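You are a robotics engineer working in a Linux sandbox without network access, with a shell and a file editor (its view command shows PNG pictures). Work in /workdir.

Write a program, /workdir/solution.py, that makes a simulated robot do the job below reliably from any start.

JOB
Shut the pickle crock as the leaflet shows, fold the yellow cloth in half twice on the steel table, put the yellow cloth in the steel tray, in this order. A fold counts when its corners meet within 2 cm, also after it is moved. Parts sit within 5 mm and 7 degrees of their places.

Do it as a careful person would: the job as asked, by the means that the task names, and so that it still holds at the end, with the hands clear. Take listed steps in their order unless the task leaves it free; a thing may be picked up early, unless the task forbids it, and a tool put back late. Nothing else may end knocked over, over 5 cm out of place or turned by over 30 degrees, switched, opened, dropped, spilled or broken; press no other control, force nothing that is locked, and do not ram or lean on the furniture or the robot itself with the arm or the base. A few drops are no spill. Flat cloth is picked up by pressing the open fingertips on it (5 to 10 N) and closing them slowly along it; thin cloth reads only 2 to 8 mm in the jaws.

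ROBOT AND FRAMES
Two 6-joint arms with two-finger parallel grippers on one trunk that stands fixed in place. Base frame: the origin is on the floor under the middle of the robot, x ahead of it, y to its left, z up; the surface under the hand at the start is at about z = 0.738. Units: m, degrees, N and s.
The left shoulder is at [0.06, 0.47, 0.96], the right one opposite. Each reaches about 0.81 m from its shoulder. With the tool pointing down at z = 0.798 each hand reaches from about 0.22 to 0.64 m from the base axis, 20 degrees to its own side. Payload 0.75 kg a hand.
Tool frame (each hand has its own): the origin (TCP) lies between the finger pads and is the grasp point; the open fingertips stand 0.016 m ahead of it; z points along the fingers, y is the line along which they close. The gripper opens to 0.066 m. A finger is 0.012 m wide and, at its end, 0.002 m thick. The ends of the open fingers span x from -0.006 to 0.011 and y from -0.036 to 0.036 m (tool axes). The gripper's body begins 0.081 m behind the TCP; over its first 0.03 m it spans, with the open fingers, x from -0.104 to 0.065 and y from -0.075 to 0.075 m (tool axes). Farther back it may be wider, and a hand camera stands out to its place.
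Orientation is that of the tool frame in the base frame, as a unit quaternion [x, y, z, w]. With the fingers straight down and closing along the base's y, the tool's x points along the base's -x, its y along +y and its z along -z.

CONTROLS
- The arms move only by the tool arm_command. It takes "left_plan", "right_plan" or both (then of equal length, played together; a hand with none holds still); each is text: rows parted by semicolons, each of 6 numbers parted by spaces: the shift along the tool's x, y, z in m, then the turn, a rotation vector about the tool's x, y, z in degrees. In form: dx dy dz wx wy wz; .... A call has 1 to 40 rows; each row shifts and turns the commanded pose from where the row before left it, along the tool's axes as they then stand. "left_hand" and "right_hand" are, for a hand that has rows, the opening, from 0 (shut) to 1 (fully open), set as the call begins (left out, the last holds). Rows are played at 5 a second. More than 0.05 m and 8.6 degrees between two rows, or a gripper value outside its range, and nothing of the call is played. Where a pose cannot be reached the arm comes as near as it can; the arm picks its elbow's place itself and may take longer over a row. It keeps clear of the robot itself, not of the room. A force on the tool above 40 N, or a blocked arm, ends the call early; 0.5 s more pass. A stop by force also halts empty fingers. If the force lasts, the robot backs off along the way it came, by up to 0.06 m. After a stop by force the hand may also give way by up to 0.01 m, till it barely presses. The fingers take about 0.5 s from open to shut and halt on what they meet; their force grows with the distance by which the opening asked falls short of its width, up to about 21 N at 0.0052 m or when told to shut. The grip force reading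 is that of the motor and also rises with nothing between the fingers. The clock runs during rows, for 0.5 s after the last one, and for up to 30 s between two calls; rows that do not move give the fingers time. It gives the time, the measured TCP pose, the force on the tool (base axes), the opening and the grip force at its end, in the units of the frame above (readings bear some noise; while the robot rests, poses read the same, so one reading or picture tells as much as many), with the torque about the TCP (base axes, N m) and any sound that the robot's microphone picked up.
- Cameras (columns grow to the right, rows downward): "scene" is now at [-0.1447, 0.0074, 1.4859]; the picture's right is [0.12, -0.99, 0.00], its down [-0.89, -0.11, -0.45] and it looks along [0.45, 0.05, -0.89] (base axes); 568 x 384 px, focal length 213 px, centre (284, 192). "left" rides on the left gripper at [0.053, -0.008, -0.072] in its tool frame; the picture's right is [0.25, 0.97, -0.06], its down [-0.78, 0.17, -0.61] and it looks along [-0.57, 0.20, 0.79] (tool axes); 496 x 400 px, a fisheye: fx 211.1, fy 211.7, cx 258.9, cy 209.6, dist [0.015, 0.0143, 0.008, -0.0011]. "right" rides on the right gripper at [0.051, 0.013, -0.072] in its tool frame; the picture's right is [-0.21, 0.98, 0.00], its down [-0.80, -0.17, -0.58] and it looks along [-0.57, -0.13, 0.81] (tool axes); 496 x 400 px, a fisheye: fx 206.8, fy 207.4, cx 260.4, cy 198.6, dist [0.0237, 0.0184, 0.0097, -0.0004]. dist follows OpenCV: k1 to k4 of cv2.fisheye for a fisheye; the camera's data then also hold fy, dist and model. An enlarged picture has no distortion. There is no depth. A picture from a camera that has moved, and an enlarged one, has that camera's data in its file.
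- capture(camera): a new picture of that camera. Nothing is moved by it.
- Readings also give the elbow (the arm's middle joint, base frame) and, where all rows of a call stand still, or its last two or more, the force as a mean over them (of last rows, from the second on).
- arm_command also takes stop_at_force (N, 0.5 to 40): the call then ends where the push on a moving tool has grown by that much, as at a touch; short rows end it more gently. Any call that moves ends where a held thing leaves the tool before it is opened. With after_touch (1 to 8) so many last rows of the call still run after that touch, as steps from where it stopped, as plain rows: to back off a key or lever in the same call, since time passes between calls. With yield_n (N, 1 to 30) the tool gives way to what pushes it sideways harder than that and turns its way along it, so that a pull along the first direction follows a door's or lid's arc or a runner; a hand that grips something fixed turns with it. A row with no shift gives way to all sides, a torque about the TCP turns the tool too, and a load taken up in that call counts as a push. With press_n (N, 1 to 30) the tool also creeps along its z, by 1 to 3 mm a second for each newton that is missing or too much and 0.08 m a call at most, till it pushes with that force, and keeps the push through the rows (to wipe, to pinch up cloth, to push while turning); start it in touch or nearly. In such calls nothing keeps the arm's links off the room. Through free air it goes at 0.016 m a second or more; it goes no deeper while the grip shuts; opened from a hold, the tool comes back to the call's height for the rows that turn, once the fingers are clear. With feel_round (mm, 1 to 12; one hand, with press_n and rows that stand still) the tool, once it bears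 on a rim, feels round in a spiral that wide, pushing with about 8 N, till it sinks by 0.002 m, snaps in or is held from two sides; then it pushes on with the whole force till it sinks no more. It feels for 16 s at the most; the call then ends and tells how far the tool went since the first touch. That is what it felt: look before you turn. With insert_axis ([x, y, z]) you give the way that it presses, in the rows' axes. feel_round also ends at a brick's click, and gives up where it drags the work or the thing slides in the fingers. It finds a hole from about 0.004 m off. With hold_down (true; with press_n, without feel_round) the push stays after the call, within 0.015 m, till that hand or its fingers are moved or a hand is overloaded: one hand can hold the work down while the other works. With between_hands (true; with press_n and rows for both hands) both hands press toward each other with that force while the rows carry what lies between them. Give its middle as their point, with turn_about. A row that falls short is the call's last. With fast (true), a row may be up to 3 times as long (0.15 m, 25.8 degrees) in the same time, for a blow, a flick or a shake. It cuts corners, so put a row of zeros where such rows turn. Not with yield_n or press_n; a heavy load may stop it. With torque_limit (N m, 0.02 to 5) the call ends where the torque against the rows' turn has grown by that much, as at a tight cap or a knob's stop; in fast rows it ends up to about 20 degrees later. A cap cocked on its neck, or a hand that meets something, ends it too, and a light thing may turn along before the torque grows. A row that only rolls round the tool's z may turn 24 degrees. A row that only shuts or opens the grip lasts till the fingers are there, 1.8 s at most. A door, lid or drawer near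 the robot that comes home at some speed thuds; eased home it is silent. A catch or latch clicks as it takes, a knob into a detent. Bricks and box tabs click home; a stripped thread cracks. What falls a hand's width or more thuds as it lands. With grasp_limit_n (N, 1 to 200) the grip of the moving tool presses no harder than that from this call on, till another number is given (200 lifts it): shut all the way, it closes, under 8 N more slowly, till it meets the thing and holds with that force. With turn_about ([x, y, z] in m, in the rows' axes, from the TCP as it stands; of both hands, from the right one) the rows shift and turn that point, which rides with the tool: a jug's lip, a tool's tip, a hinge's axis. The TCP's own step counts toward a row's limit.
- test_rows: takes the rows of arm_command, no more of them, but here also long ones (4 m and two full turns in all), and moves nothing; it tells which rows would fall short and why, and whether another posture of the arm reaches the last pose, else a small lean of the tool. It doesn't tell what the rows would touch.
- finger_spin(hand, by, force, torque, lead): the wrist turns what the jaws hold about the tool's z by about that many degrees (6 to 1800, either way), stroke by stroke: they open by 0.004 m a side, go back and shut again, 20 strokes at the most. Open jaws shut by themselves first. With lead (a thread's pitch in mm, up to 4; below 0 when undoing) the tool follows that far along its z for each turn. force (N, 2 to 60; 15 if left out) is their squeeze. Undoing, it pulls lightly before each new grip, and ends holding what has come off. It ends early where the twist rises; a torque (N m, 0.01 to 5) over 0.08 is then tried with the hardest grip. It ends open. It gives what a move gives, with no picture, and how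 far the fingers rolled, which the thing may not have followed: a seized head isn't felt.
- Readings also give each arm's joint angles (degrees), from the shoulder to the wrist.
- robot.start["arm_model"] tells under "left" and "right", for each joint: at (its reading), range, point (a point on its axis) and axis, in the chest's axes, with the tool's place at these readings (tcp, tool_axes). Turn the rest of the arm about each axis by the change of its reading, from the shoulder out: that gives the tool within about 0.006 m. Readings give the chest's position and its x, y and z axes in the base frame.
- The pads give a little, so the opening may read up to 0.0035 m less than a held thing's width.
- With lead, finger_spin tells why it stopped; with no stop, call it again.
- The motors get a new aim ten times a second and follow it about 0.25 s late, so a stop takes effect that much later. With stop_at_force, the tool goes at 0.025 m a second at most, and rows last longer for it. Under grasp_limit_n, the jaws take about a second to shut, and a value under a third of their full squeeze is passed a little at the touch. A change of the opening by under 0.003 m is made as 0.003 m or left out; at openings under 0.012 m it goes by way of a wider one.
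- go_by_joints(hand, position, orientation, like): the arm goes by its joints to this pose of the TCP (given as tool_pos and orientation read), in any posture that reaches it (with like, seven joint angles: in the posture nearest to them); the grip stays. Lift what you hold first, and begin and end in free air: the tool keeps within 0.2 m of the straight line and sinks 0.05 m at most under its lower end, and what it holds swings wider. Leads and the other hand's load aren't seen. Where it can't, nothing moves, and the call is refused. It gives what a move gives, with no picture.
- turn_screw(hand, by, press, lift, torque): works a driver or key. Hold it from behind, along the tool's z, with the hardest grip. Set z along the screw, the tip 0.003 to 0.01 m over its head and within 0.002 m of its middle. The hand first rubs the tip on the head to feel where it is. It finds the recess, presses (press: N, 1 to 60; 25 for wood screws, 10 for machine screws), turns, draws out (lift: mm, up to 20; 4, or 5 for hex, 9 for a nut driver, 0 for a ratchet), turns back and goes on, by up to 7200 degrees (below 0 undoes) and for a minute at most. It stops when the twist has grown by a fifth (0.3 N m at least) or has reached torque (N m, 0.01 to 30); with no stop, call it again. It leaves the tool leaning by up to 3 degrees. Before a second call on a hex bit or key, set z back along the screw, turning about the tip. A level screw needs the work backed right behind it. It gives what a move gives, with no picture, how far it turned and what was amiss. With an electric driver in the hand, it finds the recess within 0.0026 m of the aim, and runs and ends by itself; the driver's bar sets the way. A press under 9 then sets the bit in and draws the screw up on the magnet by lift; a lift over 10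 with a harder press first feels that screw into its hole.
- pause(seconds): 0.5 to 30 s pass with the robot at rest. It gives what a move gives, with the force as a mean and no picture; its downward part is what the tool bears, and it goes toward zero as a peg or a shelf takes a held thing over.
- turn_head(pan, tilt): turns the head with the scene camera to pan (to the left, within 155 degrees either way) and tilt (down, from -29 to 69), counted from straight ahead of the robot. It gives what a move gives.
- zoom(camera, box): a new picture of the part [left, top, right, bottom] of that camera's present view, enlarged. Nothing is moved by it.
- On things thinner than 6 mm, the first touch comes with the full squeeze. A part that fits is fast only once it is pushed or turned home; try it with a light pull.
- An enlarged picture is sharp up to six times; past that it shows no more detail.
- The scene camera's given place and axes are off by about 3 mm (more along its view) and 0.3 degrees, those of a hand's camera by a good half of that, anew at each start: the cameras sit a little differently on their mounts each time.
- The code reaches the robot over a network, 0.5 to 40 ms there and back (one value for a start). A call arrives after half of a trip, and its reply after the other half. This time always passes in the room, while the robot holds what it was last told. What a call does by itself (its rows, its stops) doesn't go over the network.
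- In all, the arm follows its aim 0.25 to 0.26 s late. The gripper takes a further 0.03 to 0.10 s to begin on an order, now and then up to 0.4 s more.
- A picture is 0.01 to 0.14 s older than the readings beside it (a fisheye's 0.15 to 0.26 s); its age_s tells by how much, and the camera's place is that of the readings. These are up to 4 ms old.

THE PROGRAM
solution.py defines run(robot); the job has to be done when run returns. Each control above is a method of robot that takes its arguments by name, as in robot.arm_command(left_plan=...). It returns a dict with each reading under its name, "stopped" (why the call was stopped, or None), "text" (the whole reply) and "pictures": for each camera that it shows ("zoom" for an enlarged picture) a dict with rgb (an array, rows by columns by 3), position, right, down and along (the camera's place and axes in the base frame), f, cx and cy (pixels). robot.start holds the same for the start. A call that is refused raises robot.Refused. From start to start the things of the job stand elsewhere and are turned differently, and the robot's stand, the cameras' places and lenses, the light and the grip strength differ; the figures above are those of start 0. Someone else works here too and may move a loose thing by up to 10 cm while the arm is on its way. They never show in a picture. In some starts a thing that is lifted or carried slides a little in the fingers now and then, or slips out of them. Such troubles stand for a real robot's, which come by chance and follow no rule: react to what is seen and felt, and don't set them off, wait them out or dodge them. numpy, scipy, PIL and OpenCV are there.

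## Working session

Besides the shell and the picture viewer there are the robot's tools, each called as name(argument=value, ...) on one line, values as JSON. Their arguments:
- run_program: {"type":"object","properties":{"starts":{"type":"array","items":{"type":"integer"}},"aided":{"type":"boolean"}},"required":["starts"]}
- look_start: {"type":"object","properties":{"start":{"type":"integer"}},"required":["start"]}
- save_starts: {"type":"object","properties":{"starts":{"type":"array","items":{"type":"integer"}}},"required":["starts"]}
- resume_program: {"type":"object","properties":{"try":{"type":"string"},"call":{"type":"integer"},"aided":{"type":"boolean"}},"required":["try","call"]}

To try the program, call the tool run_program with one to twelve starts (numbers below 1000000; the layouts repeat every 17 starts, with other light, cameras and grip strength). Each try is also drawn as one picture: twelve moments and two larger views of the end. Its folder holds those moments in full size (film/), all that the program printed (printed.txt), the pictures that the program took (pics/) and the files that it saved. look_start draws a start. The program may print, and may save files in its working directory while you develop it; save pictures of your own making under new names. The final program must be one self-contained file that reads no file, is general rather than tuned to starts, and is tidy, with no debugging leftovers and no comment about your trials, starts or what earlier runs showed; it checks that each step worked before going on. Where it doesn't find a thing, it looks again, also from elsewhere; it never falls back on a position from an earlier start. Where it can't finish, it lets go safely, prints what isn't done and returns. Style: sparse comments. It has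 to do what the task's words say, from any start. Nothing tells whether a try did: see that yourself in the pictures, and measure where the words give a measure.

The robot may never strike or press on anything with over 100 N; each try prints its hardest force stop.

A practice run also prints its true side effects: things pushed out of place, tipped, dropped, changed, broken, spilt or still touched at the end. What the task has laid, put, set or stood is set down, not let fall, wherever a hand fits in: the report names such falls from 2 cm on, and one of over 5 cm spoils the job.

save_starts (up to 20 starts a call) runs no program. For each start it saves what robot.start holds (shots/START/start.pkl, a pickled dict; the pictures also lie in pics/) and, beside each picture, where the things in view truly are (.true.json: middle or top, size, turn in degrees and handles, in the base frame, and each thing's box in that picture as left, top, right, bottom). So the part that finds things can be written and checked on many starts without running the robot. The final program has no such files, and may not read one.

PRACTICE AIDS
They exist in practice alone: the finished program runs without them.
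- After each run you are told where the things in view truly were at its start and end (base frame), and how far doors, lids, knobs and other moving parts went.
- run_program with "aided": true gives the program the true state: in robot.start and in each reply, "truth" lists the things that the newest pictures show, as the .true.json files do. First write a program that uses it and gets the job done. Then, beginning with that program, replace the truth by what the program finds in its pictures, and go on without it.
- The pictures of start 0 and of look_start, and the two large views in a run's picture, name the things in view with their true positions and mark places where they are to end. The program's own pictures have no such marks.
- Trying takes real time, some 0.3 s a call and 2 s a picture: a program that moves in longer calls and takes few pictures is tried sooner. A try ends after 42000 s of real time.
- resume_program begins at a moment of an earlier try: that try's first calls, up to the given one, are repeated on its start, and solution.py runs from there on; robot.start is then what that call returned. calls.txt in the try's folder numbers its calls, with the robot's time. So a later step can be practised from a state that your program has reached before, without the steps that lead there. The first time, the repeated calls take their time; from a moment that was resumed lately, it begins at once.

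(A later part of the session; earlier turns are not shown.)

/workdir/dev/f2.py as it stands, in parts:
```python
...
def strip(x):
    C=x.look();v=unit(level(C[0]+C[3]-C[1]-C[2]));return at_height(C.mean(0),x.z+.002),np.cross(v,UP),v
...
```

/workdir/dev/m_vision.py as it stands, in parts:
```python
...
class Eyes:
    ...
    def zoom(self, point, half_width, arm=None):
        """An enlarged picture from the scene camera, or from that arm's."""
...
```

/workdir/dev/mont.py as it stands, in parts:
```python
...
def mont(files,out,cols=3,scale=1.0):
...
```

run_program(starts=[175,176,177,178,179,180,181,182,183,184,185,186])

```text
start 175: the program ran to its end; ended at 613 s after 398 calls; force stops 0; side effects: none; picture: runs/121_start175/film.png
truly, at the start (base frame, m): wooden disc middle [0.353, 0.369, 0.775], turned -75.0 degrees; stone ring middle [0.469, 0.216, 0.763], turned -86.0 degrees; stone ring middle [0.568, 0.213, 0.763], turned -21.0 degrees; crock lid middle [0.326, 0.231, 0.775], turned -86.0 degrees; yellow cloth middle [0.465, -0.062, 0.747], its own corners [[0.312, 0.13, 0.747], [0.324, -0.267, 0.751], [0.622, -0.254, 0.747], [0.606, 0.143, 0.748]], 100% lying open; steel table top [0.605, -0.038, 0.746], turned -86.0 degrees; cloth tray top [0.459, -0.4, 0.75], turned -92.0 degrees; crock work board middle [0.426, 0.285, 0.75], turned -86.0 degrees; pickle crock middle [0.526, 0.334, 0.804], turned -86.0 degrees; steel tray middle [0.459, -0.4, 0.757], turned -92.0 degrees; pickle crock leaflet middle [0.733, -0.114, 0.879], turned -83.0 degrees
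truly, at the end (base frame, m): wooden disc middle [0.527, 0.335, 0.829], turned -72.0 degrees; stone ring middle [0.527, 0.333, 0.823], turned -102.0 degrees; stone ring middle [0.528, 0.333, 0.84], turned -116.0 degrees; crock lid middle [0.526, 0.334, 0.867], turned -60.0 degrees; yellow cloth middle [0.472, -0.411, 0.756], its own corners [[0.57, -0.341, 0.753], [0.567, -0.338, 0.762], [0.555, -0.354, 0.762], [0.57, -0.343, 0.751]], 25% lying open; steel table top [0.605, -0.038, 0.746], turned -86.0 degrees; cloth tray top [0.459, -0.4, 0.75], turned -92.0 degrees; steel tray middle [0.459, -0.4, 0.757], turned -92.0 degrees; pickle crock middle [0.526, 0.334, 0.804], turned -86.0 degrees; crock work board middle [0.426, 0.285, 0.75], turned -86.0 degrees
Trying again: the stone ring is not well in the fingers
Trying again: stopped in row 5 (left hand): the held thing left the tool; the commanded pose is now the measured one
Trying again: the lower layer is not in the fingers

start 176: the program ran to its end; ended at 624 s after 393 calls; force stops 0; side effects: none; picture: runs/121_start176/film.png
truly, at the start (base frame, m): wooden disc middle [0.354, 0.387, 0.771], turned -78.0 degrees; stone ring middle [0.524, 0.215, 0.76], turned -93.0 degrees; stone ring middle [0.597, 0.224, 0.76], turned -164.0 degrees; crock lid middle [0.369, 0.231, 0.772], turned -84.0 degrees; yellow cloth middle [0.543, -0.055, 0.744], its own corners [[0.38, 0.129, 0.744], [0.412, -0.267, 0.748], [0.709, -0.239, 0.744], [0.676, 0.15, 0.744]], 100% lying open; steel table top [0.655, -0.031, 0.743], turned -84.0 degrees; cloth tray top [0.577, -0.367, 0.747], turned -89.0 degrees; crock work board middle [0.468, 0.287, 0.747], turned -84.0 degrees; pickle crock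 middle [0.566, 0.339, 0.801], turned -84.0 degrees; steel tray middle [0.577, -0.367, 0.754], turned -89.0 degrees
truly, at the end (base frame, m): wooden disc middle [0.565, 0.341, 0.826], turned -76.0 degrees; stone ring middle [0.565, 0.341, 0.82], turned -120.0 degrees; stone ring middle [0.566, 0.342, 0.837], turned 91.0 degrees; crock lid middle [0.567, 0.339, 0.864], turned -60.0 degrees; yellow cloth middle [0.568, -0.38, 0.755], its own corners [[0.664, -0.312, 0.751], [0.655, -0.302, 0.758], [0.652, -0.307, 0.763], [0.656, -0.306, 0.748]], 25% lying open; steel table top [0.655, -0.031, 0.743], turned -84.0 degrees; cloth tray top [0.577, -0.367, 0.747], turned -89.0 degrees; pickle crock middle [0.566, 0.339, 0.801], turned -84.0 degrees; crock work board middle [0.468, 0.287, 0.747], turned -84.0 degrees; steel tray middle [0.577, -0.367, 0.754], turned -89.0 degrees
Trying again: stopped in row 1 (left hand): the held thing left the tool; the commanded pose is now the measured one
Trying again: the pickle crock is not where it was

start 177: the program ran to its end; ended at 394 s after 244 calls; force stops 0; side effects: none; picture: runs/121_start177/film.png
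truly, at the start (base frame, m): wooden disc middle [0.34, 0.374, 0.763], turned -16.0 degrees; stone ring middle [0.484, 0.213, 0.751], turned -84.0 degrees; stone ring middle [0.572, 0.192, 0.751], turned -179.0 degrees; crock lid middle [0.357, 0.229, 0.763], turned -85.0 degrees; yellow cloth middle [0.496, -0.047, 0.736], its own corners [[0.332, 0.136, 0.736], [0.366, -0.259, 0.739], [0.663, -0.231, 0.736], [0.626, 0.165, 0.736]], 100% lying open; steel table top [0.641, -0.035, 0.735], turned -85.0 degrees; cloth tray top [0.502, -0.391, 0.739], turned -77.0 degrees; crock work board middle [0.456, 0.285, 0.739], turned -85.0 degrees; pickle crock middle [0.555, 0.336, 0.792], turned -85.0 degrees; steel tray middle [0.502, -0.391, 0.746], turned -77.0 degrees
truly, at the end (base frame, m): wooden disc middle [0.556, 0.335, 0.817], turned -12.0 degrees; stone ring middle [0.379, 0.35, 0.751], turned 96.0 degrees; stone ring middle [0.572, 0.192, 0.751], turned -179.0 degrees; crock lid middle [0.357, 0.229, 0.763], turned -85.0 degrees; yellow cloth middle [0.496, -0.047, 0.736], its own corners [[0.332, 0.136, 0.736], [0.366, -0.259, 0.739], [0.663, -0.231, 0.736], [0.626, 0.165, 0.736]], 100% lying open; steel table top [0.641, -0.035, 0.735], turned -85.0 degrees; cloth tray top [0.502, -0.391, 0.739], turned -77.0 degrees; steel tray middle [0.502, -0.391, 0.746], turned -77.0 degrees; pickle crock middle [0.555, 0.336, 0.792], turned -85.0 degrees; crock work board middle [0.456, 0.285, 0.739], turned -85.0 degrees
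truly, parts that move: door lever turns from 0 (shut) to 40 (open) degrees: -0 at the start, -0 to -0 on the way, -0 at the end
Trying again: the pickle crock is not where it was
Trying again: the pickle crock is not where it was
Trying again: the pickle crock is not in sight
Trying again: the pickle crock is not where it was
Trying again: the pickle crock is not where it was
Trying again: the pickle crock is not in sight
Trying again: the pickle crock is not where it was
Trying again: the pickle crock is not where it was
Stopped: the pickle crock is not in sight. Not done: shut the pickle crock, fold the yellow cloth, put the yellow cloth in the steel tray.

start 178: the program ran to its end; ended at 616 s after 391 calls; force stops 0; side effects: none; picture: runs/121_start178/film.png
truly, at the start (base frame, m): wooden disc middle [0.459, 0.389, 0.765], turned -90.0 degrees; stone ring middle [0.471, 0.258, 0.752], turned 86.0 degrees; stone ring middle [0.642, 0.259, 0.752], turned 176.0 degrees; crock lid middle [0.379, 0.287, 0.764], turned -90.0 degrees; yellow cloth middle [0.495, -0.01, 0.737], its own corners [[0.352, 0.189, 0.737], [0.342, -0.207, 0.74], [0.64, -0.211, 0.737], [0.647, 0.186, 0.737]], 100% lying open; steel table top [0.638, -0.001, 0.736], turned -90.0 degrees; cloth tray top [0.502, -0.33, 0.74], turned -88.0 degrees; crock work board middle [0.483, 0.334, 0.74], turned -90.0 degrees; pickle crock middle [0.586, 0.376, 0.793], turned -90.0 degrees; steel tray middle [0.502, -0.33, 0.747], turned -88.0 degrees
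truly, at the end (base frame, m): wooden disc middle [0.587, 0.376, 0.818], turned -89.0 degrees; stone ring middle [0.586, 0.376, 0.812], turned 100.0 degrees; stone ring middle [0.588, 0.375, 0.829], turned 55.0 degrees; crock lid middle [0.587, 0.376, 0.856], turned -70.0 degrees; yellow cloth middle [0.508, -0.34, 0.747], its own corners [[0.6, -0.266, 0.742], [0.599, -0.262, 0.753], [0.592, -0.267, 0.755], [0.6, -0.27, 0.741]], 26% lying open; steel table top [0.638, -0.001, 0.736], turned -90.0 degrees; cloth tray top [0.502, -0.33, 0.74], turned -88.0 degrees; crock work board middle [0.483, 0.334, 0.74], turned -90.0 degrees; pickle crock middle [0.586, 0.376, 0.793], turned -90.0 degrees; steel tray middle [0.502, -0.33, 0.747], turned -88.0 degrees
Trying again: stopped in row 1 (left hand): the held thing left the tool; the commanded pose is now the measured one
Trying again: stopped in row 3 (left hand): the held thing left the tool; the commanded pose is now the measured one

start 179: the program ran to its end; ended at 578 s after 363 calls; force stops 0; side effects: none; picture: runs/121_start179/film.png
truly, at the start (base frame, m): wooden disc middle [0.426, 0.297, 0.767], turned -110.0 degrees; stone ring middle [0.441, 0.129, 0.755], turned -9.0 degrees; stone ring middle [0.627, 0.124, 0.751], turned 57.0 degrees; crock lid middle [0.338, 0.17, 0.767], turned -95.0 degrees; yellow cloth middle [0.425, -0.126, 0.739], its own corners [[0.296, 0.083, 0.739], [0.258, -0.312, 0.743], [0.555, -0.337, 0.739], [0.59, 0.059, 0.74]], 100% lying open; steel table top [0.569, -0.141, 0.738], turned -95.0 degrees; cloth tray top [0.423, -0.456, 0.742], turned -94.0 degrees; pickle crock middle [0.552, 0.239, 0.796], turned -95.0 degrees; crock work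 board middle [0.446, 0.207, 0.742], turned -95.0 degrees; steel tray middle [0.423, -0.456, 0.749], turned -94.0 degrees; pickle crock leaflet middle [0.761, -0.095, 0.871], turned -95.0 degrees
truly, at the end (base frame, m): wooden disc middle [0.524, 0.248, 0.821], turned -107.0 degrees; stone ring middle [0.525, 0.248, 0.832], turned -133.0 degrees; crock lid middle [0.523, 0.248, 0.859], turned -73.0 degrees; yellow cloth middle [0.433, -0.468, 0.748], its own corners [[0.535, -0.411, 0.745], [0.538, -0.409, 0.752], [0.532, -0.412, 0.754], [0.535, -0.413, 0.743]], 24% lying open; steel table top [0.569, -0.141, 0.738], turned -95.0 degrees; cloth tray top [0.423, -0.456, 0.742], turned -94.0 degrees; steel tray middle [0.423, -0.456, 0.749], turned -94.0 degrees
truly, parts that move: light switch rocker turns from -7 (shut) to 7 (open) degrees: 7 at the start, 7 to 7 on the way, 7 at the end
Trying again: stopped in row 10 (left hand): the held thing left the tool; the commanded pose is now the measured one
Trying again: the stone ring has moved
Trying again: stopped in row 11 (left hand): the held thing left the tool; the commanded pose is now the measured one

start 180: the program ran to its end; ended at 540 s after 351 calls; force stops 0; side effects: none; picture: runs/121_start180/film.png
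truly, at the start (base frame, m): wooden disc middle [0.351, 0.491, 0.768], turned -148.0 degrees; stone ring middle [0.457, 0.341, 0.756], turned -83.0 degrees; stone ring middle [0.591, 0.335, 0.755], turned -127.0 degrees; crock lid middle [0.313, 0.35, 0.768], turned -83.0 degrees; yellow cloth middle [0.447, 0.067, 0.74], its own corners [[0.281, 0.248, 0.74], [0.319, -0.146, 0.744], [0.615, -0.114, 0.74], [0.573, 0.281, 0.741]], 100% lying open; steel table top [0.603, 0.094, 0.74], turned -83.0 degrees; cloth tray top [0.457, -0.294, 0.743], turned -89.0 degrees; crock work board middle [0.411, 0.408, 0.743], turned -83.0 degrees; pickle crock middle [0.508, 0.462, 0.797], turned -83.0 degrees; steel tray middle [0.457, -0.294, 0.75], turned -89.0 degrees
truly, at the end (base frame, m): wooden disc middle [0.507, 0.463, 0.822], turned -152.0 degrees; stone ring middle [0.507, 0.462, 0.816], turned -110.0 degrees; stone ring middle [0.507, 0.463, 0.833], turned -114.0 degrees; crock lid middle [0.507, 0.463, 0.86], turned -58.0 degrees; yellow cloth middle [0.453, -0.284, 0.749], its own corners [[0.544, -0.21, 0.746], [0.545, -0.212, 0.751], [0.539, -0.215, 0.754], [0.544, -0.211, 0.744]], 23% lying open; steel table top [0.603, 0.094, 0.74], turned -83.0 degrees; cloth tray top [0.457, -0.294, 0.743], turned -89.0 degrees; pickle crock middle [0.508, 0.462, 0.797], turned -83.0 degrees; crock work board middle [0.411, 0.408, 0.743], turned -83.0 degrees; steel tray middle [0.457, -0.294, 0.75], turned -89.0 degrees

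start 181: the program ran to its end; ended at 629 s after 398 calls; force stops 0; side effects: none; picture: runs/121_start181/film.png
truly, at the start (base frame, m): wooden disc middle [0.419, 0.402, 0.776], turned -52.0 degrees; stone ring middle [0.464, 0.202, 0.764], turned -52.0 degrees; stone ring middle [0.698, 0.21, 0.756], turned 47.0 degrees; crock lid middle [0.37, 0.258, 0.776], turned -94.0 degrees; yellow cloth middle [0.448, -0.043, 0.749], its own corners [[0.315, 0.164, 0.749], [0.285, -0.232, 0.752], [0.582, -0.251, 0.749], [0.609, 0.146, 0.749]], 100% lying open; steel table top [0.607, -0.048, 0.748], turned -94.0 degrees; cloth tray top [0.466, -0.378, 0.752], turned -105.0 degrees; crock work board middle [0.477, 0.297, 0.752], turned -94.0 degrees; pickle crock middle [0.583, 0.332, 0.805], turned -94.0 degrees; steel tray middle [0.466, -0.378, 0.759], turned -105.0 degrees
truly, at the end (base frame, m): wooden disc middle [0.581, 0.333, 0.83], turned -58.0 degrees; stone ring middle [0.58, 0.333, 0.824], turned -31.0 degrees; stone ring middle [0.582, 0.333, 0.841], turned 15.0 degrees; crock lid middle [0.58, 0.332, 0.868], turned -76.0 degrees; yellow cloth middle [0.453, -0.384, 0.757], its own corners [[0.566, -0.346, 0.754], [0.565, -0.344, 0.761], [0.554, -0.357, 0.763], [0.565, -0.347, 0.753]], 24% lying open; steel table top [0.607, -0.048, 0.748], turned -94.0 degrees; cloth tray top [0.466, -0.378, 0.752], turned -105.0 degrees; steel tray middle [0.466, -0.378, 0.759], turned -105.0 degrees; crock work board middle [0.477, 0.297, 0.752], turned -94.0 degrees; pickle crock middle [0.579, 0.333, 0.805], turned -94.0 degrees
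Trying again: the hand cannot get at the stone ring

start 182: the program ran to its end; ended at 628 s after 394 calls; force stops 0; side effects: none; picture: runs/121_start182/film.png
truly, at the start (base frame, m): wooden disc middle [0.475, 0.448, 0.778], turned -96.0 degrees; stone ring middle [0.501, 0.3, 0.766], turned -44.0 degrees; stone ring middle [0.731, 0.301, 0.758], turned 173.0 degrees; crock lid middle [0.384, 0.355, 0.778], turned -96.0 degrees; yellow cloth middle [0.446, 0.055, 0.75], its own corners [[0.313, 0.261, 0.75], [0.285, -0.135, 0.754], [0.582, -0.152, 0.75], [0.607, 0.245, 0.751]], 100% lying open; steel table top [0.61, 0.041, 0.75], turned -96.0 degrees; cloth tray top [0.45, -0.283, 0.754], turned -106.0 degrees; crock work board middle [0.493, 0.39, 0.754], turned -96.0 degrees; pickle crock middle [0.6, 0.421, 0.807], turned -96.0 degrees; steel tray middle [0.45, -0.283, 0.761], turned -106.0 degrees
truly, at the end (base frame, m): wooden disc middle [0.599, 0.421, 0.832], turned -106.0 degrees; stone ring middle [0.598, 0.42, 0.826], turned -27.0 degrees; stone ring middle [0.601, 0.422, 0.843], turned 99.0 degrees; crock lid middle [0.6, 0.422, 0.87], turned -82.0 degrees; yellow cloth middle [0.433, -0.285, 0.76], its own corners [[0.538, -0.239, 0.756], [0.539, -0.232, 0.764], [0.534, -0.228, 0.764], [0.539, -0.237, 0.754]], 24% lying open; steel table top [0.61, 0.041, 0.75], turned -96.0 degrees; cloth tray top [0.45, -0.283, 0.754], turned -106.0 degrees; crock work board middle [0.493, 0.39, 0.754], turned -96.0 degrees; pickle crock middle [0.6, 0.421, 0.807], turned -96.0 degrees; steel tray middle [0.45, -0.283, 0.761], turned -106.0 degrees
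Trying again: the wooden disc has moved

start 183: the program ran to its end; ended at 493 s after 320 calls; force stops 0; side effects: none; picture: runs/121_start183/film.png
truly, at the start (base frame, m): wooden disc middle [0.327, 0.364, 0.776], turned 174.0 degrees; stone ring middle [0.47, 0.175, 0.764], turned 171.0 degrees; stone ring middle [0.6, 0.15, 0.756], turned -88.0 degrees; crock lid middle [0.292, 0.224, 0.776], turned -88.0 degrees; yellow cloth middle [0.404, -0.069, 0.748], its own corners [[0.25, 0.122, 0.748], [0.263, -0.275, 0.752], [0.561, -0.261, 0.748], [0.544, 0.136, 0.748]], 100% lying open; steel table top [0.562, -0.053, 0.747], turned -88.0 degrees; cloth tray top [0.453, -0.405, 0.751], turned -96.0 degrees; crock work board middle [0.394, 0.275, 0.751], turned -88.0 degrees; pickle crock middle [0.495, 0.322, 0.805], turned -88.0 degrees; steel tray middle [0.453, -0.405, 0.758], turned -96.0 degrees
truly, at the end (base frame, m): wooden disc middle [0.496, 0.322, 0.83], turned 178.0 degrees; stone ring middle [0.496, 0.322, 0.824], turned -156.0 degrees; stone ring middle [0.496, 0.322, 0.841], turned -74.0 degrees; crock lid middle [0.495, 0.321, 0.868], turned -60.0 degrees; yellow cloth middle [0.458, -0.416, 0.758], its own corners [[0.553, -0.354, 0.753], [0.563, -0.356, 0.765], [0.546, -0.347, 0.759], [0.558, -0.357, 0.752]], 25% lying open; steel table top [0.562, -0.053, 0.747], turned -88.0 degrees; cloth tray top [0.453, -0.405, 0.751], turned -96.0 degrees; steel tray middle [0.453, -0.405, 0.758], turned -96.0 degrees; pickle crock middle [0.495, 0.322, 0.805], turned -88.0 degrees; crock work board middle [0.394, 0.275, 0.751], turned -88.0 degrees

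start 184: the program ran to its end; ended at 494 s after 323 calls; force stops 0; side effects: none; picture: runs/121_start184/film.png
truly, at the start (base frame, m): wooden disc middle [0.376, 0.424, 0.762], turned -57.0 degrees; stone ring middle [0.636, 0.227, 0.742], turned 176.0 degrees; stone ring middle [0.467, 0.24, 0.75], turned 176.0 degrees; crock lid middle [0.315, 0.282, 0.762], turned -93.0 degrees; yellow cloth middle [0.383, -0.01, 0.734], its own corners [[0.251, 0.197, 0.734], [0.22, -0.198, 0.738], [0.517, -0.218, 0.734], [0.545, 0.178, 0.735]], 100% lying open; steel table top [0.558, -0.02, 0.734], turned -93.0 degrees; cloth tray top [0.372, -0.345, 0.737], turned -84.0 degrees; crock work board middle [0.422, 0.323, 0.737], turned -93.0 degrees; pickle crock middle [0.527, 0.359, 0.791], turned -93.0 degrees; steel tray middle [0.372, -0.345, 0.744], turned -84.0 degrees; pickle crock leaflet middle [0.743, -0.065, 0.866], turned -84.0 degrees
truly, at the end (base frame, m): wooden disc middle [0.528, 0.359, 0.816], turned -57.0 degrees; stone ring middle [0.53, 0.359, 0.827], turned -176.0 degrees; stone ring middle [0.528, 0.36, 0.81], turned 133.0 degrees; crock lid middle [0.525, 0.359, 0.854], turned -70.0 degrees; yellow cloth middle [0.373, -0.353, 0.743], its own corners [[0.458, -0.271, 0.74], [0.458, -0.269, 0.746], [0.451, -0.278, 0.748], [0.459, -0.272, 0.738]], 23% lying open; steel table top [0.558, -0.02, 0.734], turned -93.0 degrees; cloth tray top [0.372, -0.345, 0.737], turned -84.0 degrees; steel tray middle [0.372, -0.345, 0.744], turned -84.0 degrees; pickle crock middle [0.527, 0.359, 0.791], turned -93.0 degrees; crock work board middle [0.422, 0.323, 0.737], turned -93.0 degrees

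start 185: the program ran to its end; ended at 480 s after 318 calls; force stops 0; side effects: none; picture: runs/121_start185/film.png
truly, at the start (base frame, m): wooden disc middle [0.378, 0.405, 0.765], turned -88.0 degrees; stone ring middle [0.437, 0.264, 0.753], turned -109.0 degrees; stone ring middle [0.518, 0.269, 0.753], turned -73.0 degrees; crock lid middle [0.302, 0.3, 0.765], turned -88.0 degrees; yellow cloth middle [0.397, 0.006, 0.737], its own corners [[0.24, 0.195, 0.737], [0.259, -0.201, 0.741], [0.556, -0.184, 0.737], [0.534, 0.214, 0.738]], 100% lying open; steel table top [0.572, 0.022, 0.736], turned -88.0 degrees; cloth tray top [0.424, -0.313, 0.74], turned -85.0 degrees; crock work board middle [0.404, 0.351, 0.74], turned -88.0 degrees; pickle crock middle [0.505, 0.396, 0.794], turned -88.0 degrees; steel tray middle [0.424, -0.313, 0.747], turned -85.0 degrees; pickle crock leaflet middle [0.732, -0.032, 0.869], turned -85.0 degrees
truly, at the end (base frame, m): wooden disc middle [0.506, 0.397, 0.819], turned -89.0 degrees; stone ring middle [0.506, 0.398, 0.813], turned -86.0 degrees; stone ring middle [0.507, 0.397, 0.83], turned -146.0 degrees; crock lid middle [0.505, 0.396, 0.857], turned -62.0 degrees; yellow cloth middle [0.423, -0.315, 0.747], its own corners [[0.5, -0.227, 0.743], [0.5, -0.23, 0.751], [0.494, -0.228, 0.752], [0.501, -0.228, 0.741]], 23% lying open; steel table top [0.572, 0.022, 0.736], turned -88.0 degrees; cloth tray top [0.424, -0.313, 0.74], turned -85.0 degrees; pickle crock middle [0.506, 0.396, 0.794], turned -88.0 degrees; crock work board middle [0.404, 0.351, 0.74], turned -88.0 degrees; steel tray middle [0.424, -0.313, 0.747], turned -85.0 degrees

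start 186: the program ran to its end; ended at 615 s after 386 calls; force stops 0; side effects: none; picture: runs/121_start186/film.png
truly, at the start (base frame, m): wooden disc middle [0.464, 0.429, 0.771], turned -78.0 degrees; stone ring middle [0.56, 0.26, 0.759], turned -91.0 degrees; stone ring middle [0.733, 0.344, 0.751], turned -164.0 degrees; crock lid middle [0.418, 0.288, 0.771], turned -91.0 degrees; yellow cloth middle [0.513, -0.01, 0.743], its own corners [[0.376, 0.194, 0.743], [0.355, -0.202, 0.747], [0.653, -0.215, 0.743], [0.67, 0.183, 0.744]], 100% lying open; steel table top [0.671, -0.006, 0.743], turned -91.0 degrees; cloth tray top [0.503, -0.324, 0.747], turned -89.0 degrees; crock work board middle [0.523, 0.333, 0.747], turned -91.0 degrees; steel tray middle [0.503, -0.324, 0.754], turned -89.0 degrees; pickle crock middle [0.627, 0.373, 0.8], turned -91.0 degrees
truly, at the end (base frame, m): wooden disc middle [0.617, 0.372, 0.825], turned -79.0 degrees; stone ring middle [0.617, 0.372, 0.819], turned -115.0 degrees; crock lid middle [0.617, 0.372, 0.863], turned -73.0 degrees; yellow cloth middle [0.512, -0.334, 0.754], its own corners [[0.599, -0.254, 0.749], [0.603, -0.256, 0.758], [0.599, -0.27, 0.762], [0.599, -0.254, 0.747]], 25% lying open; steel table top [0.671, -0.006, 0.743], turned -91.0 degrees; cloth tray top [0.503, -0.324, 0.747], turned -89.0 degrees; crock work board middle [0.523, 0.333, 0.747], turned -91.0 degrees; steel tray middle [0.503, -0.324, 0.754], turned -89.0 degrees; pickle crock middle [0.618, 0.372, 0.8], turned -88.0 degrees
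Trying again: the hand cannot get at the stone ring
```

```bash
cd /workdir/dev; ls ../runs/121_start177; cat > ends.py <<'E'
import sys,numpy as np
for l in sys.stdin:
    if not l.strip(): continue
    s,c=l.split(None,1);C=np.array(eval(c))*1000;D=np.linalg.norm(C[:,None]-C,axis=-1);H=np.linalg.norm((C[:,None]-C)[...,:2],axis=-1)
    print(s,'max3d %.1f'%D.max(),'adjacent3d %.1f'%max(D[i,(i+1)%4] for i in range(4)),'max2d %.1f'%H.max())
E
python ends.py <<'E'
175 [[0.57, -0.341, 0.753], [0.567, -0.338, 0.762], [0.555, -0.354, 0.762], [0.57, -0.343, 0.751]]
176 [[0.664, -0.312, 0.751], [0.655, -0.302, 0.758], [0.652, -0.307, 0.763], [0.656, -0.306, 0.748]]
178 [[0.6, -0.266, 0.742], [0.599, -0.262, 0.753], [0.592, -0.267, 0.755], [0.6, -0.27, 0.741]]
179 [[0.535, -0.411, 0.745], [0.538, -0.409, 0.752], [0.532, -0.412, 0.754], [0.535, -0.413, 0.743]]
180 [[0.544, -0.21, 0.746], [0.545, -0.212, 0.751], [0.539, -0.215, 0.754], [0.544, -0.211, 0.744]]
181 [[0.566, -0.346, 0.754], [0.565, -0.344, 0.761], [0.554, -0.357, 0.763], [0.565, -0.347, 0.753]]
182 [[0.538, -0.239, 0.756], [0.539, -0.232, 0.764], [0.534, -0.228, 0.764], [0.539, -0.237, 0.754]]
183 [[0.553, -0.354, 0.753], [0.563, -0.356, 0.765], [0.546, -0.347, 0.759], [0.558, -0.357, 0.752]]
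184 [[0.458, -0.271, 0.74], [0.458, -0.269, 0.746], [0.451, -0.278, 0.748], [0.459, -0.272, 0.738]]
185 [[0.5, -0.227, 0.743], [0.5, -0.23, 0.751], [0.494, -0.228, 0.752], [0.501, -0.228, 0.741]]
186 [[0.599, -0.254, 0.749], [0.603, -0.256, 0.758], [0.599, -0.27, 0.762], [0.599, -0.254, 0.747]]
E
cat m_crock.py
```

```text
calls.txt
film
film.png
pics
printed.txt
solution.py
175 max3d 21.8 adjacent3d 21.6 max2d 20.0
176 max3d 17.7 adjacent3d 15.6 max2d 13.5
178 max3d 16.4 adjacent3d 16.4 max2d 8.6
179 max3d 11.4 adjacent3d 11.4 max2d 6.7
180 max3d 11.9 adjacent3d 11.9 max2d 7.1
181 max3d 18.6 adjacent3d 17.9 max2d 17.0
182 max3d 14.4 adjacent3d 14.4 max2d 11.7
183 max3d 20.1 adjacent3d 20.1 max2d 19.2
184 max3d 14.1 adjacent3d 14.1 max2d 11.4
185 max3d 13.0 adjacent3d 13.0 max2d 7.0
186 max3d 21.9 adjacent3d 21.9 max2d 16.0


# ---------------------------------------------------------------- shutting the crock

PAD = np.array([0.002, 0.0, 0.008])
UPRIGHT_REACH = 0.56
MOST_LEAN_IN_CROCK = 0.3
FINGER_DEPTH = 0.006
SEATS = ((DISC, -0.045), (RING, -0.039), (RING, -0.022), (LID, -0.007))


class Crock:
    """Puts the parts in as the leaflet shows. `held` is the part in the hand, in the tool's frame."""

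    def __init__(self, bench):
        self.bench, self.body, self.eyes = bench, bench.body, bench.eyes
        self.arm = self.body.left if bench.board[1] > 0 else self.body.right
        self.clear_height = bench.board[2] + 0.18
        self.places = {shape: [] for shape in (CROCK, DISC, RING, LID)}
        self.held = self.home = None
        self.seated, self.misses = [], []

    def lean_for(self, point):
        return np.arcsin(np.clip((length(level(point - self.arm.shoulder)) - UPRIGHT_REACH) / HAND_LENGTH, 0, 0.53))

    def above(self, point, z):
        pos, rot = at_height(point, z), attitude(self.arm.bearing(point), self.lean_for(point))
        return self.arm.within_reach(pos, rot), rot

    def travel(self, pos, rot, **options):
        """Goes over everything on the table to a pose."""
        arm = self.arm
        path = [(arm.within_reach(at_height(p, max(p[2], self.clear_height)), r), r) for p, r in ((arm.pos, arm.rot), (pos, rot))]
        self.body.move({arm: path + [(pos, rot)]}, 0.12 if self.held else 0.2, rest=2, **options)

    def views(self):
        self.bench.park([self.arm])
        yield self.eyes.zoom(self.bench.board + [0.03, 0, 0], 0.3)
        for offset in product((0.22, 0.06, -0.1), (-0.07, 0.07), [0]):
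            point = self.bench.board + offset
            self.travel(*self.above(point, self.clear_height + 0.05))
            yield self.eyes.zoom(point, 0.15, self.arm)

    def find(self, wanted):
        """Notes where all things lie, from one viewpoint after another until the wanted one shows."""
        for view in self.views():
            for shape in self.places:
                found = spot(view, shape, self.bench.board + [0.05, 0, 0], (0.3, 0.22), self.bench.warmth(view))
                found = [p for p in found if sum(length(p - miss) < 0.004 for miss in self.misses) < 2]
                for crock in self.places[CROCK] if shape is not CROCK else ():
                    mouth = crock + CROCK.height * UP
                    found = [p for p in found if length(view.point(view.pixel(p + 0.008 * UP), mouth[2]) - mouth) > 0.046]
                if found or shape is not CROCK or shape is wanted:
                    self.places[shape] = found[:2 if shape is RING and len(self.seated) < 2 else 1]
            dbg('find', wanted.name[-4:], *[I(p[:2]) for p in self.places[wanted]])
            if self.places[wanted] and self.places[CROCK]:
                return min(self.places[wanted], key=lambda p: length(p - self.arm.shoulder))
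        self.misses = []
        raise Setback(f"the {wanted.name} is not in sight")

    def measure(self, shape, place):
        """Fits the thing near `place` in the hand camera's picture."""
        view = self.eyes.zoom(place + shape.edges[0][0][0][1] * UP, shape.radius + 0.045, self.arm)
        found = spot(view, shape, place, (0.02, 0.02), self.bench.warmth(view))
        if found:
            guess = Thing(shape, min(found, key=lambda p: length(p - place)), UP)
            astride = -0.004 < self.bench.off_board(guess.foot) < shape.radius + 0.002
            thing, share = max((fit_thing(view, guess, (0.01, 0.003, 0.08 if astride else 0.003), reach)
                                for reach in (0.005, 0.01)), key=lambda fit: fit[1])
            spy_thing('measure', thing, share)
            if share > 0.3:
                return thing
        self.misses.append(place)
        raise Setback(f"the {shape.name} is not where it was")

    def gaps(self, pos, rot, skip=None):
        """The room between a hand at this pose and the table, the board and each thing but the one at `skip`."""
        if not (self.arm.reaches(pos, rot) and self.arm.reaches(pos + 0.05 * UP, rot)):
            return np.zeros(1)
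        points, bench = pos + rot.apply(HAND_POINTS), self.bench
        gaps = [points[:, 2] - bench.table + 0.006, np.maximum(bench.off_board(points), points[:, 2] - bench.board[2] + 0.008)]
        gaps += [np.maximum(length(level(points - place)) - shape.radius, points[:, 2] - place[2] - shape.height)
                 for shape, places in self.places.items() for place in places
                 if skip is None or length(level(place - skip)) > 0.04]
        return np.min(gaps, axis=1)

    def plan_grasp(self, thing):
        """The pose that reaches the part with most room, and leans least from what the crock will need."""
        need, best = self.lean_for(self.places[CROCK][0]), (np.inf, None)
        floor = self.bench.board[2] if self.bench.off_board(thing.foot) < -0.004 else self.bench.table
        for turn, lean in product(np.radians(np.arange(-135, 136, 15)), need + np.radians(np.arange(-20, 50, 4))):
            rot = swing(UP, thing.axis) * attitude(self.arm.bearing(thing.foot) + turn, lean)
            pos = thing.at(thing.shape.grip_height + 0.002 * abs(lean)) - rot.apply(PAD)
            gaps = self.gaps(pos + max(floor - thing.foot[2], 0) * UP, rot, thing.foot)
            cost = 0.1 * abs(turn) + abs(lean - need) + 0.3 * (lean < need - 0.01) + 60 * np.maximum(0.018 - gaps, 0)[2:].sum()
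            if gaps.min() > 0.005 and cost < best[0]:
                best = cost, (pos, rot)
        return best[1]

    def pick(self, shape, place):
        arm = self.arm
        self.travel(*self.above(place, self.clear_height - 0.04), opening=FULL_OPENING)
        thing = self.measure(shape, place)
        grasp = self.plan_grasp(thing)
        if not grasp:
            self.make_way(thing)
            raise Setback(f"the hand cannot get at the {shape.name}")
        pos, rot = grasp
        self.travel(pos + 0.045 * UP, rot)
        first, thing = thing, self.measure(shape, thing.foot)
        if length(level(thing.foot - first.foot)) > 0.012:
            raise Setback(f"the {shape.name} has moved")
        pos = pos + thing.foot - first.foot
        self.body.settle({arm: (pos + 0.004 * UP, rot)})
        self.body.shift({arm: min(pos[2] - arm.pos[2], 0) * UP}, rest=1)
        spy_grasp(thing, arm.pos - pos)
        self.body.grip([arm], shape.grip_width + 0.008, 2)
        self.body.grip([arm], 0, 4)
        self.check_grip(shape)
        self.hold(Thing(shape, thing.foot, first.axis))
        self.body.move({arm: [(pos + 0.05 * UP, rot)]}, 0.06)

    def hold(self, thing):
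        back = self.arm.rot.inv()
        self.held = Thing(thing.shape, back.apply(thing.foot - self.arm.pos), back.apply(thing.axis))

    def check_grip(self, shape):
        if abs(self.arm.width - shape.grip_width) > 0.004:
            raise Setback(f"the {shape.name} is not well in the fingers")

    def measure_held(self):
        arm, held = self.arm, self.held
        self.check_grip(held.shape)
        guess = Thing(held.shape, arm.pos + arm.rot.apply(held.foot), arm.rot.apply(held.axis))
        view = self.eyes.zoom(guess.at(0.008), held.shape.radius + 0.016, arm)
        thing, share = fit_thing(view, guess, (0.004, 0.004, 0.05), 0.008)
        spy_thing('held', thing, share, I(thing.foot - guess.foot), round(arm.width * 1000, 1))
        if share < 0.3:
            raise Setback(f"the {held.shape.name} has shifted in the fingers")
        self.hold(thing)

    def standing(self, foot, turn=0.0):
        """The pose at which the held part stands upright on `foot`, or as nearly as the hand can lean."""
        rot = attitude(self.arm.bearing(foot) + turn)
        lean = swing(rot.apply(self.held.axis), UP).as_rotvec()
        rot = Rot.from_rotvec(unit(lean) * min(length(lean), 0.7)) * rot
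        return foot - rot.apply(self.held.foot), rot

    def lower(self, foot, least, most, turn=0.0):
        """Takes the held part down from `foot` until something bears it; tells whether it got `least` far."""
        arm, (pos, rot) = self.arm, self.standing(foot, turn)
        self.body.settle({arm: (pos, rot)}, 0.0012, 6)
        spy_over(self.held, arm.pos - pos)
        free = arm.force
        for _ in range(int(most / 0.003) + 6):
            depth, felt = pos[2] - arm.pos[2], arm.force - free
            if felt[2] > (3 if depth > least else 9) or depth > most:
                break
            step = np.clip(level(felt) / 4000, -0.001, 0.001) - 0.0025 * UP if felt[2] > 1 else -0.004 * UP
            self.body.shift({arm: step}, 0.02, rest=2)
        dbg('lower', I(arm.pos - pos), I(least), arm.force - free)
        return pos[2] - arm.pos[2] > least

    def release(self, opening=FULL_OPENING):
        arm, self.held = self.arm, None
        self.body.grip([arm], opening, 4)
        out = 0.005 * direction(arm.bearing(arm.pos))
        self.body.move({arm: [(arm.pos + out + up * UP, arm.rot) for up in (0.02, 0.07)]}, 0.06)

    def put_aside(self):
        """Stands the held part on the freest spot of the board."""
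        radius = self.held.shape.radius
        spots = grid(self.bench.board, self.bench.board_yaw, 0.155 - radius, 0.1 - radius, 0.015).reshape(-1, 3)
        room = [length(level(spots - place)) - shape.radius - 0.04 * (shape is CROCK)
                for shape, places in self.places.items() for place in places]
        room.append(0.2 - abs(length(level(spots - self.arm.shoulder)) - 0.42))
        for foot, turn in product(spots[np.argsort(-np.min(room, axis=0))], (0, -0.7, 0.7, -1.4, 1.4)):
            if self.gaps(*self.standing(foot + 0.008 * UP, turn)).min() > 0.007:
                dbg('aside', I(self.held.foot), round(self.held.tilt, 2), turn, I(self.gaps(*self.standing(foot, turn))))
                self.travel(*self.standing(foot + 0.04 * UP, turn))
                self.lower(foot + 0.008 * UP, 0.0, 0.02, turn)
                self.release(0.06)
                return foot
        raise Setback("there is no free spot on the board")

    def make_way(self, thing):
        """Draws the crock nearer by its rim, if it bars the way to the thing."""
        arm, place = self.arm, self.places[CROCK][0]
        for way in np.outer((-0.03, -0.05, -0.07), direction(self.bench.board_yaw)):
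            self.places[CROCK] = [place + way]
            if self.plan_grasp(thing):
                break
        else:
            return
        self.travel(*self.above(place, self.clear_height))
        rot = attitude(arm.bearing(place), self.lean_for(place))
        crock = self.measure(CROCK, place)
        self.home = crock.foot if self.home is None else self.home
        rim = crock.at(CROCK.height - 0.008) + rot.apply([0, -0.044 * arm.side, 0])
        self.travel(rim + 0.045 * UP, rot, opening=0.026)
        self.body.settle({arm: (rim, rot)})
        self.body.grip([arm], 0, 4)
        if arm.width > 0.004:
            self.body.move({arm: [(rim + step, rot) for step in (0.045 * UP, way + 0.045 * UP, way + 0.012 * UP)]}, 0.03, rest=2)
        self.release(0.026)

    def see_shut(self, place):
        """Where the crock stands, provided that its mouth shows the lid's colour all over."""
        for view in self.views():
            warmth = self.bench.warmth(view)
            for guess in (place, *spot(view, SHUT_CROCK, place, (0.06, 0.06), warmth)):
                crock, share = fit_thing(view, Thing(SHUT_CROCK, guess, UP), (0.02, 0.0002, 0.001), 0.03)
                mouth = view.pixel(grid(crock.at(CROCK.height), 0, 0.03, 0.03, 0.003))
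                dbg('shut', I(crock.foot - place), share, np.mean(sample(warmth, mouth) > 0.3))
                if share > 0.6 and np.mean(sample(warmth, mouth) > 0.3) > 0.85:
                    return crock.foot
        raise Setback("the lid is not seen on the crock")

    def push_home(self, place):
        """Slides the crock back to where it stood with both fingertips, low on its side."""
        way = level(self.home - place)
        roll = np.copysign(0.25, heading(way) - self.arm.bearing(place))
        rot = Rot.from_rotvec(roll * unit(way)) * attitude(heading(way), 0.55)
        tips = place + 0.031 * UP - 0.052 * unit(way)
        self.travel(tips - 0.03 * unit(way), rot, opening=0.05)
        self.body.move({self.arm: [(tips + way, rot), (tips - 0.02 * unit(way), rot)]}, 0.03)
        return self.see_shut(self.home)

    def sight_crock(self):
        """Holds the part beside the crock's rim, where the hand camera sees both."""
        place = self.places[CROCK][0]
        out = place - self.arm.shoulder
        beside = self.arm.shoulder + Rot.from_euler("z", 0.11 * self.arm.side / length(level(out))).apply(out)
        self.travel(*self.standing(beside + (CROCK.height + 0.03) * UP))
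        self.measure_held()
        crock = self.measure(CROCK, place)
        self.places[CROCK] = [crock.foot]
        return crock

    def insert(self):
        """Lowers the held part into the crock; tells whether it got to the depth where it belongs."""
        shape, rim = self.held.shape, self.sight_crock().at(CROCK.height)
        seat = SEATS[len(self.seated)][1]
        if shape is RING:
            entry, most = level(self.seated[0]) / 2, FINGER_DEPTH + self.held.foot[2]
            least = min(-seat, most) - 0.005
        else:
            entry, most = 0.005 * UP, 0.015 - seat
            least = (0.0035 if shape is LID else 0.0) - seat
        if not self.lower(rim + entry, least, most):
            return False
        self.check_grip(shape)
        self.seated.append(self.arm.pos + self.arm.rot.apply(self.held.foot) - rim)
        self.release(0.053)
        return True

    def empty_hand(self):
        if self.held and self.arm.width > 0.004:
            self.find(CROCK)
            self.put_aside()
        elif self.arm.width < 0.05:
            self.release()

    def put_in(self, count):
        """Puts in the next part, unless that many are in."""
        self.empty_hand()
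        if len(self.seated) >= count:
            return
        shape = SEATS[count - 1][0]
        self.pick(shape, self.find(shape))
        if self.held.tilt > MOST_LEAN_IN_CROCK or not self.arm.reaches(*self.standing(self.places[CROCK][0] + 0.13 * UP)):
            self.find(CROCK)
            self.pick(shape, self.put_aside())
        if not any(self.insert() for _ in range(2)):
            raise Setback(f"the {shape.name} does not go in")

    def shut(self):
        for count in range(1, len(SEATS) + 1):
            persist(lambda: self.put_in(count), 9)
        place = self.see_shut(self.places[CROCK][0])
        for _ in range(3):
            if self.home is not None and length(level(place - self.home)) > 0.036:
                place = self.push_home(place)
        self.bench.crock = place
```

View /workdir/runs/121_start177/film.png

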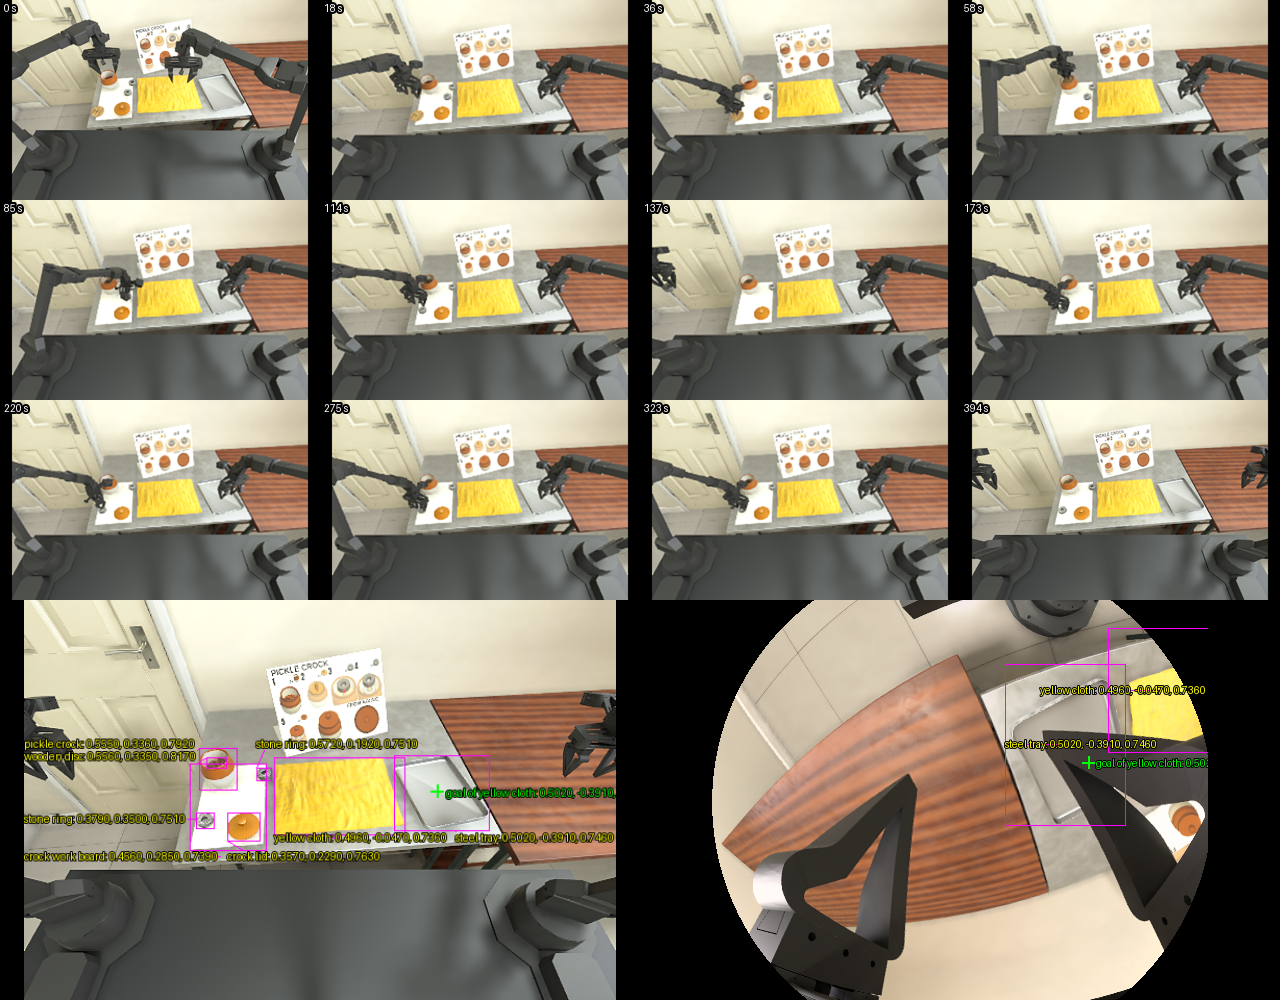

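```bash
cd /workdir/dev; ls ../runs/121_start177/pics | grep png | head -30 | tr '\n' ' '; cat m_shapes.py; cat mont.py; python - <<'E'
from mont import mont
import glob
F=sorted(glob.glob('/workdir/runs/121_start177/pics/*zoom.png'))
mont(F[2:14],'/workdir/v/a.png',4,0.55)
E
```

```text
000_left.png 000_right.png 000_scene.png 005_scene.png 006_zoom.png 007_zoom.png 008_zoom.png 010_left.png 011_right.png 014_left.png 015_right.png 017_left.png 018_right.png 020_left.png 021_right.png 024_left.png 025_right.png 027_zoom.png 030_zoom.png 032_zoom.png 043_zoom.png 044_zoom.png 068_zoom.png 070_zoom.png 073_zoom.png 083_zoom.png 084_zoom.png 086_zoom.png 099_zoom.png 101_zoom.png 

# ---------------------------------------------------------------- the crock's parts

@dataclass(frozen=True)
class Shape:
    """A turned thing. Each of its edges is (circles of radius and height, map, is a bore)."""
    name: str
    radius: float
    height: float
    likeness: float
    edges: tuple
    grip_width: float = 0.0
    grip_height: float = 0.0


DISC = Shape("wooden disc", 0.0385, 0.041, 0.68, ((((0.0385, 0.0055), (0.0385, 0.001)), "warm", False),), 0.0146, 0.03)
RING = Shape("stone ring", 0.024, 0.017, 0.2,
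             ((((0.024, 0.0085), (0.024, 0.0155), (0.024, 0.0015), (0.0225, 0.017)), "stone", False),), 0.0464, 0.0145)
LID = Shape("crock lid", 0.048, 0.041, 0.72, ((((0.048, 0.011), (0.048, 0.0065)), "warm", False),), 0.0246, 0.034)
CROCK = Shape("pickle crock", 0.055, 0.099, 0.35, ((((0.047, 0.097), (0.0516, 0.072), (0.054, 0.058)), "warm", False),
                                                   (((0.0402, 0.0955), (0.0402, 0.098)), "warm", True)))
SHUT_CROCK = Shape("shut crock", 0.055, 0.133, 0.3,
                   ((((0.048, 0.103), (0.0516, 0.072), (0.054, 0.056)), "warm", False),))


@dataclass
class Thing:
    shape: Shape
    foot: np.ndarray
    axis: np.ndarray

    def at(self, height):
        return self.foot + height * self.axis

    @property
    def tilt(self):
        return length(self.axis[:2])


def spot(view, shape, centre, span, warmth):
    """Places around `centre` where the picture looks like the shape, the likeliest first."""
    (((radius, height), *_), kind, _), cell = shape.edges[0], 0.002
    points = grid(centre + height * UP, 0, *np.add(span, 0.06), cell)
    pixels = view.pixel(points)
    image = view.stone if kind == "stone" else np.clip((warmth - 0.15) / 0.2, 0, 1)
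    top = sample(image, pixels) * view.shows(pixels)
    out = length(grid(np.zeros(3), 0, 0.07, 0.07, cell)[1:, 1:]) - radius

    def band(low, high):
        kernel = (out > low) & (out < high)
        return cv2.filter2D(top, -1, kernel / kernel.sum())

    core, rim, around = band(-1, -0.01), band(-0.007, -0.001), band(0.003, 0.01)
    score = np.minimum(rim - around, rim - band(-0.018, -0.009) if shape is CROCK else 2 * core - 1 if kind == "warm" else core)
    peaks = (score == ndi.maximum_filter(score, 21)) & (score > shape.likeness)
    return list(points[peaks][np.argsort(-score[peaks])] - height * UP)


def fit_thing(view, guess, spread, reach):
    """Fits the outline; `spread` bounds shift, rise and tilt, `reach` is how far off the edges may be."""
    def placed(x):
        return Thing(guess.shape, x[:3], Rot.from_rotvec([*x[3:], 0]).apply(guess.axis))

    def model(x, _):
        thing = placed(x)
        return [(*round_edge(view, thing.foot, thing.axis, profile, bore), kind) for profile, kind, bore in guess.shape.edges]

    reaches = [max(round(share * reach * view.scale), 4) for share in (1, 0.5, 0.25, 0.15)]
    x, share = fit_edges([view], model, [*guess.foot, 0, 0], np.repeat(spread, [2, 1, 2]), reaches)
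    return placed(x), share
import sys
from PIL import Image, ImageDraw
def mont(files,out,cols=3,scale=1.0):
    ims=[Image.open(f).convert('RGB') if isinstance(f,str) else Image.fromarray(f) for f in files]
    ims=[i.resize((int(i.width*scale),int(i.height*scale)),Image.LANCZOS) for i in ims]
    w=max(i.width for i in ims);h=max(i.height for i in ims)
    W=Image.new('RGB',(w*cols,h*((len(ims)+cols-1)//cols)))
    for k,(i,f) in enumerate(zip(ims,files)):
        if isinstance(f,str):
            d=ImageDraw.Draw(i); t='/'.join(p for p in f.split('/')[-3:] if p not in('pics','runs')); d.rectangle([0,0,6*len(t),11],fill=(0,0,0)); d.text((1,0),t,fill=(0,255,255))
        W.paste(i,((k%cols)*w,(k//cols)*h))
    W.save(out)
if __name__=='__main__':
    mont(sys.argv[4:],sys.argv[1],int(sys.argv[2]),float(sys.argv[3]))
```

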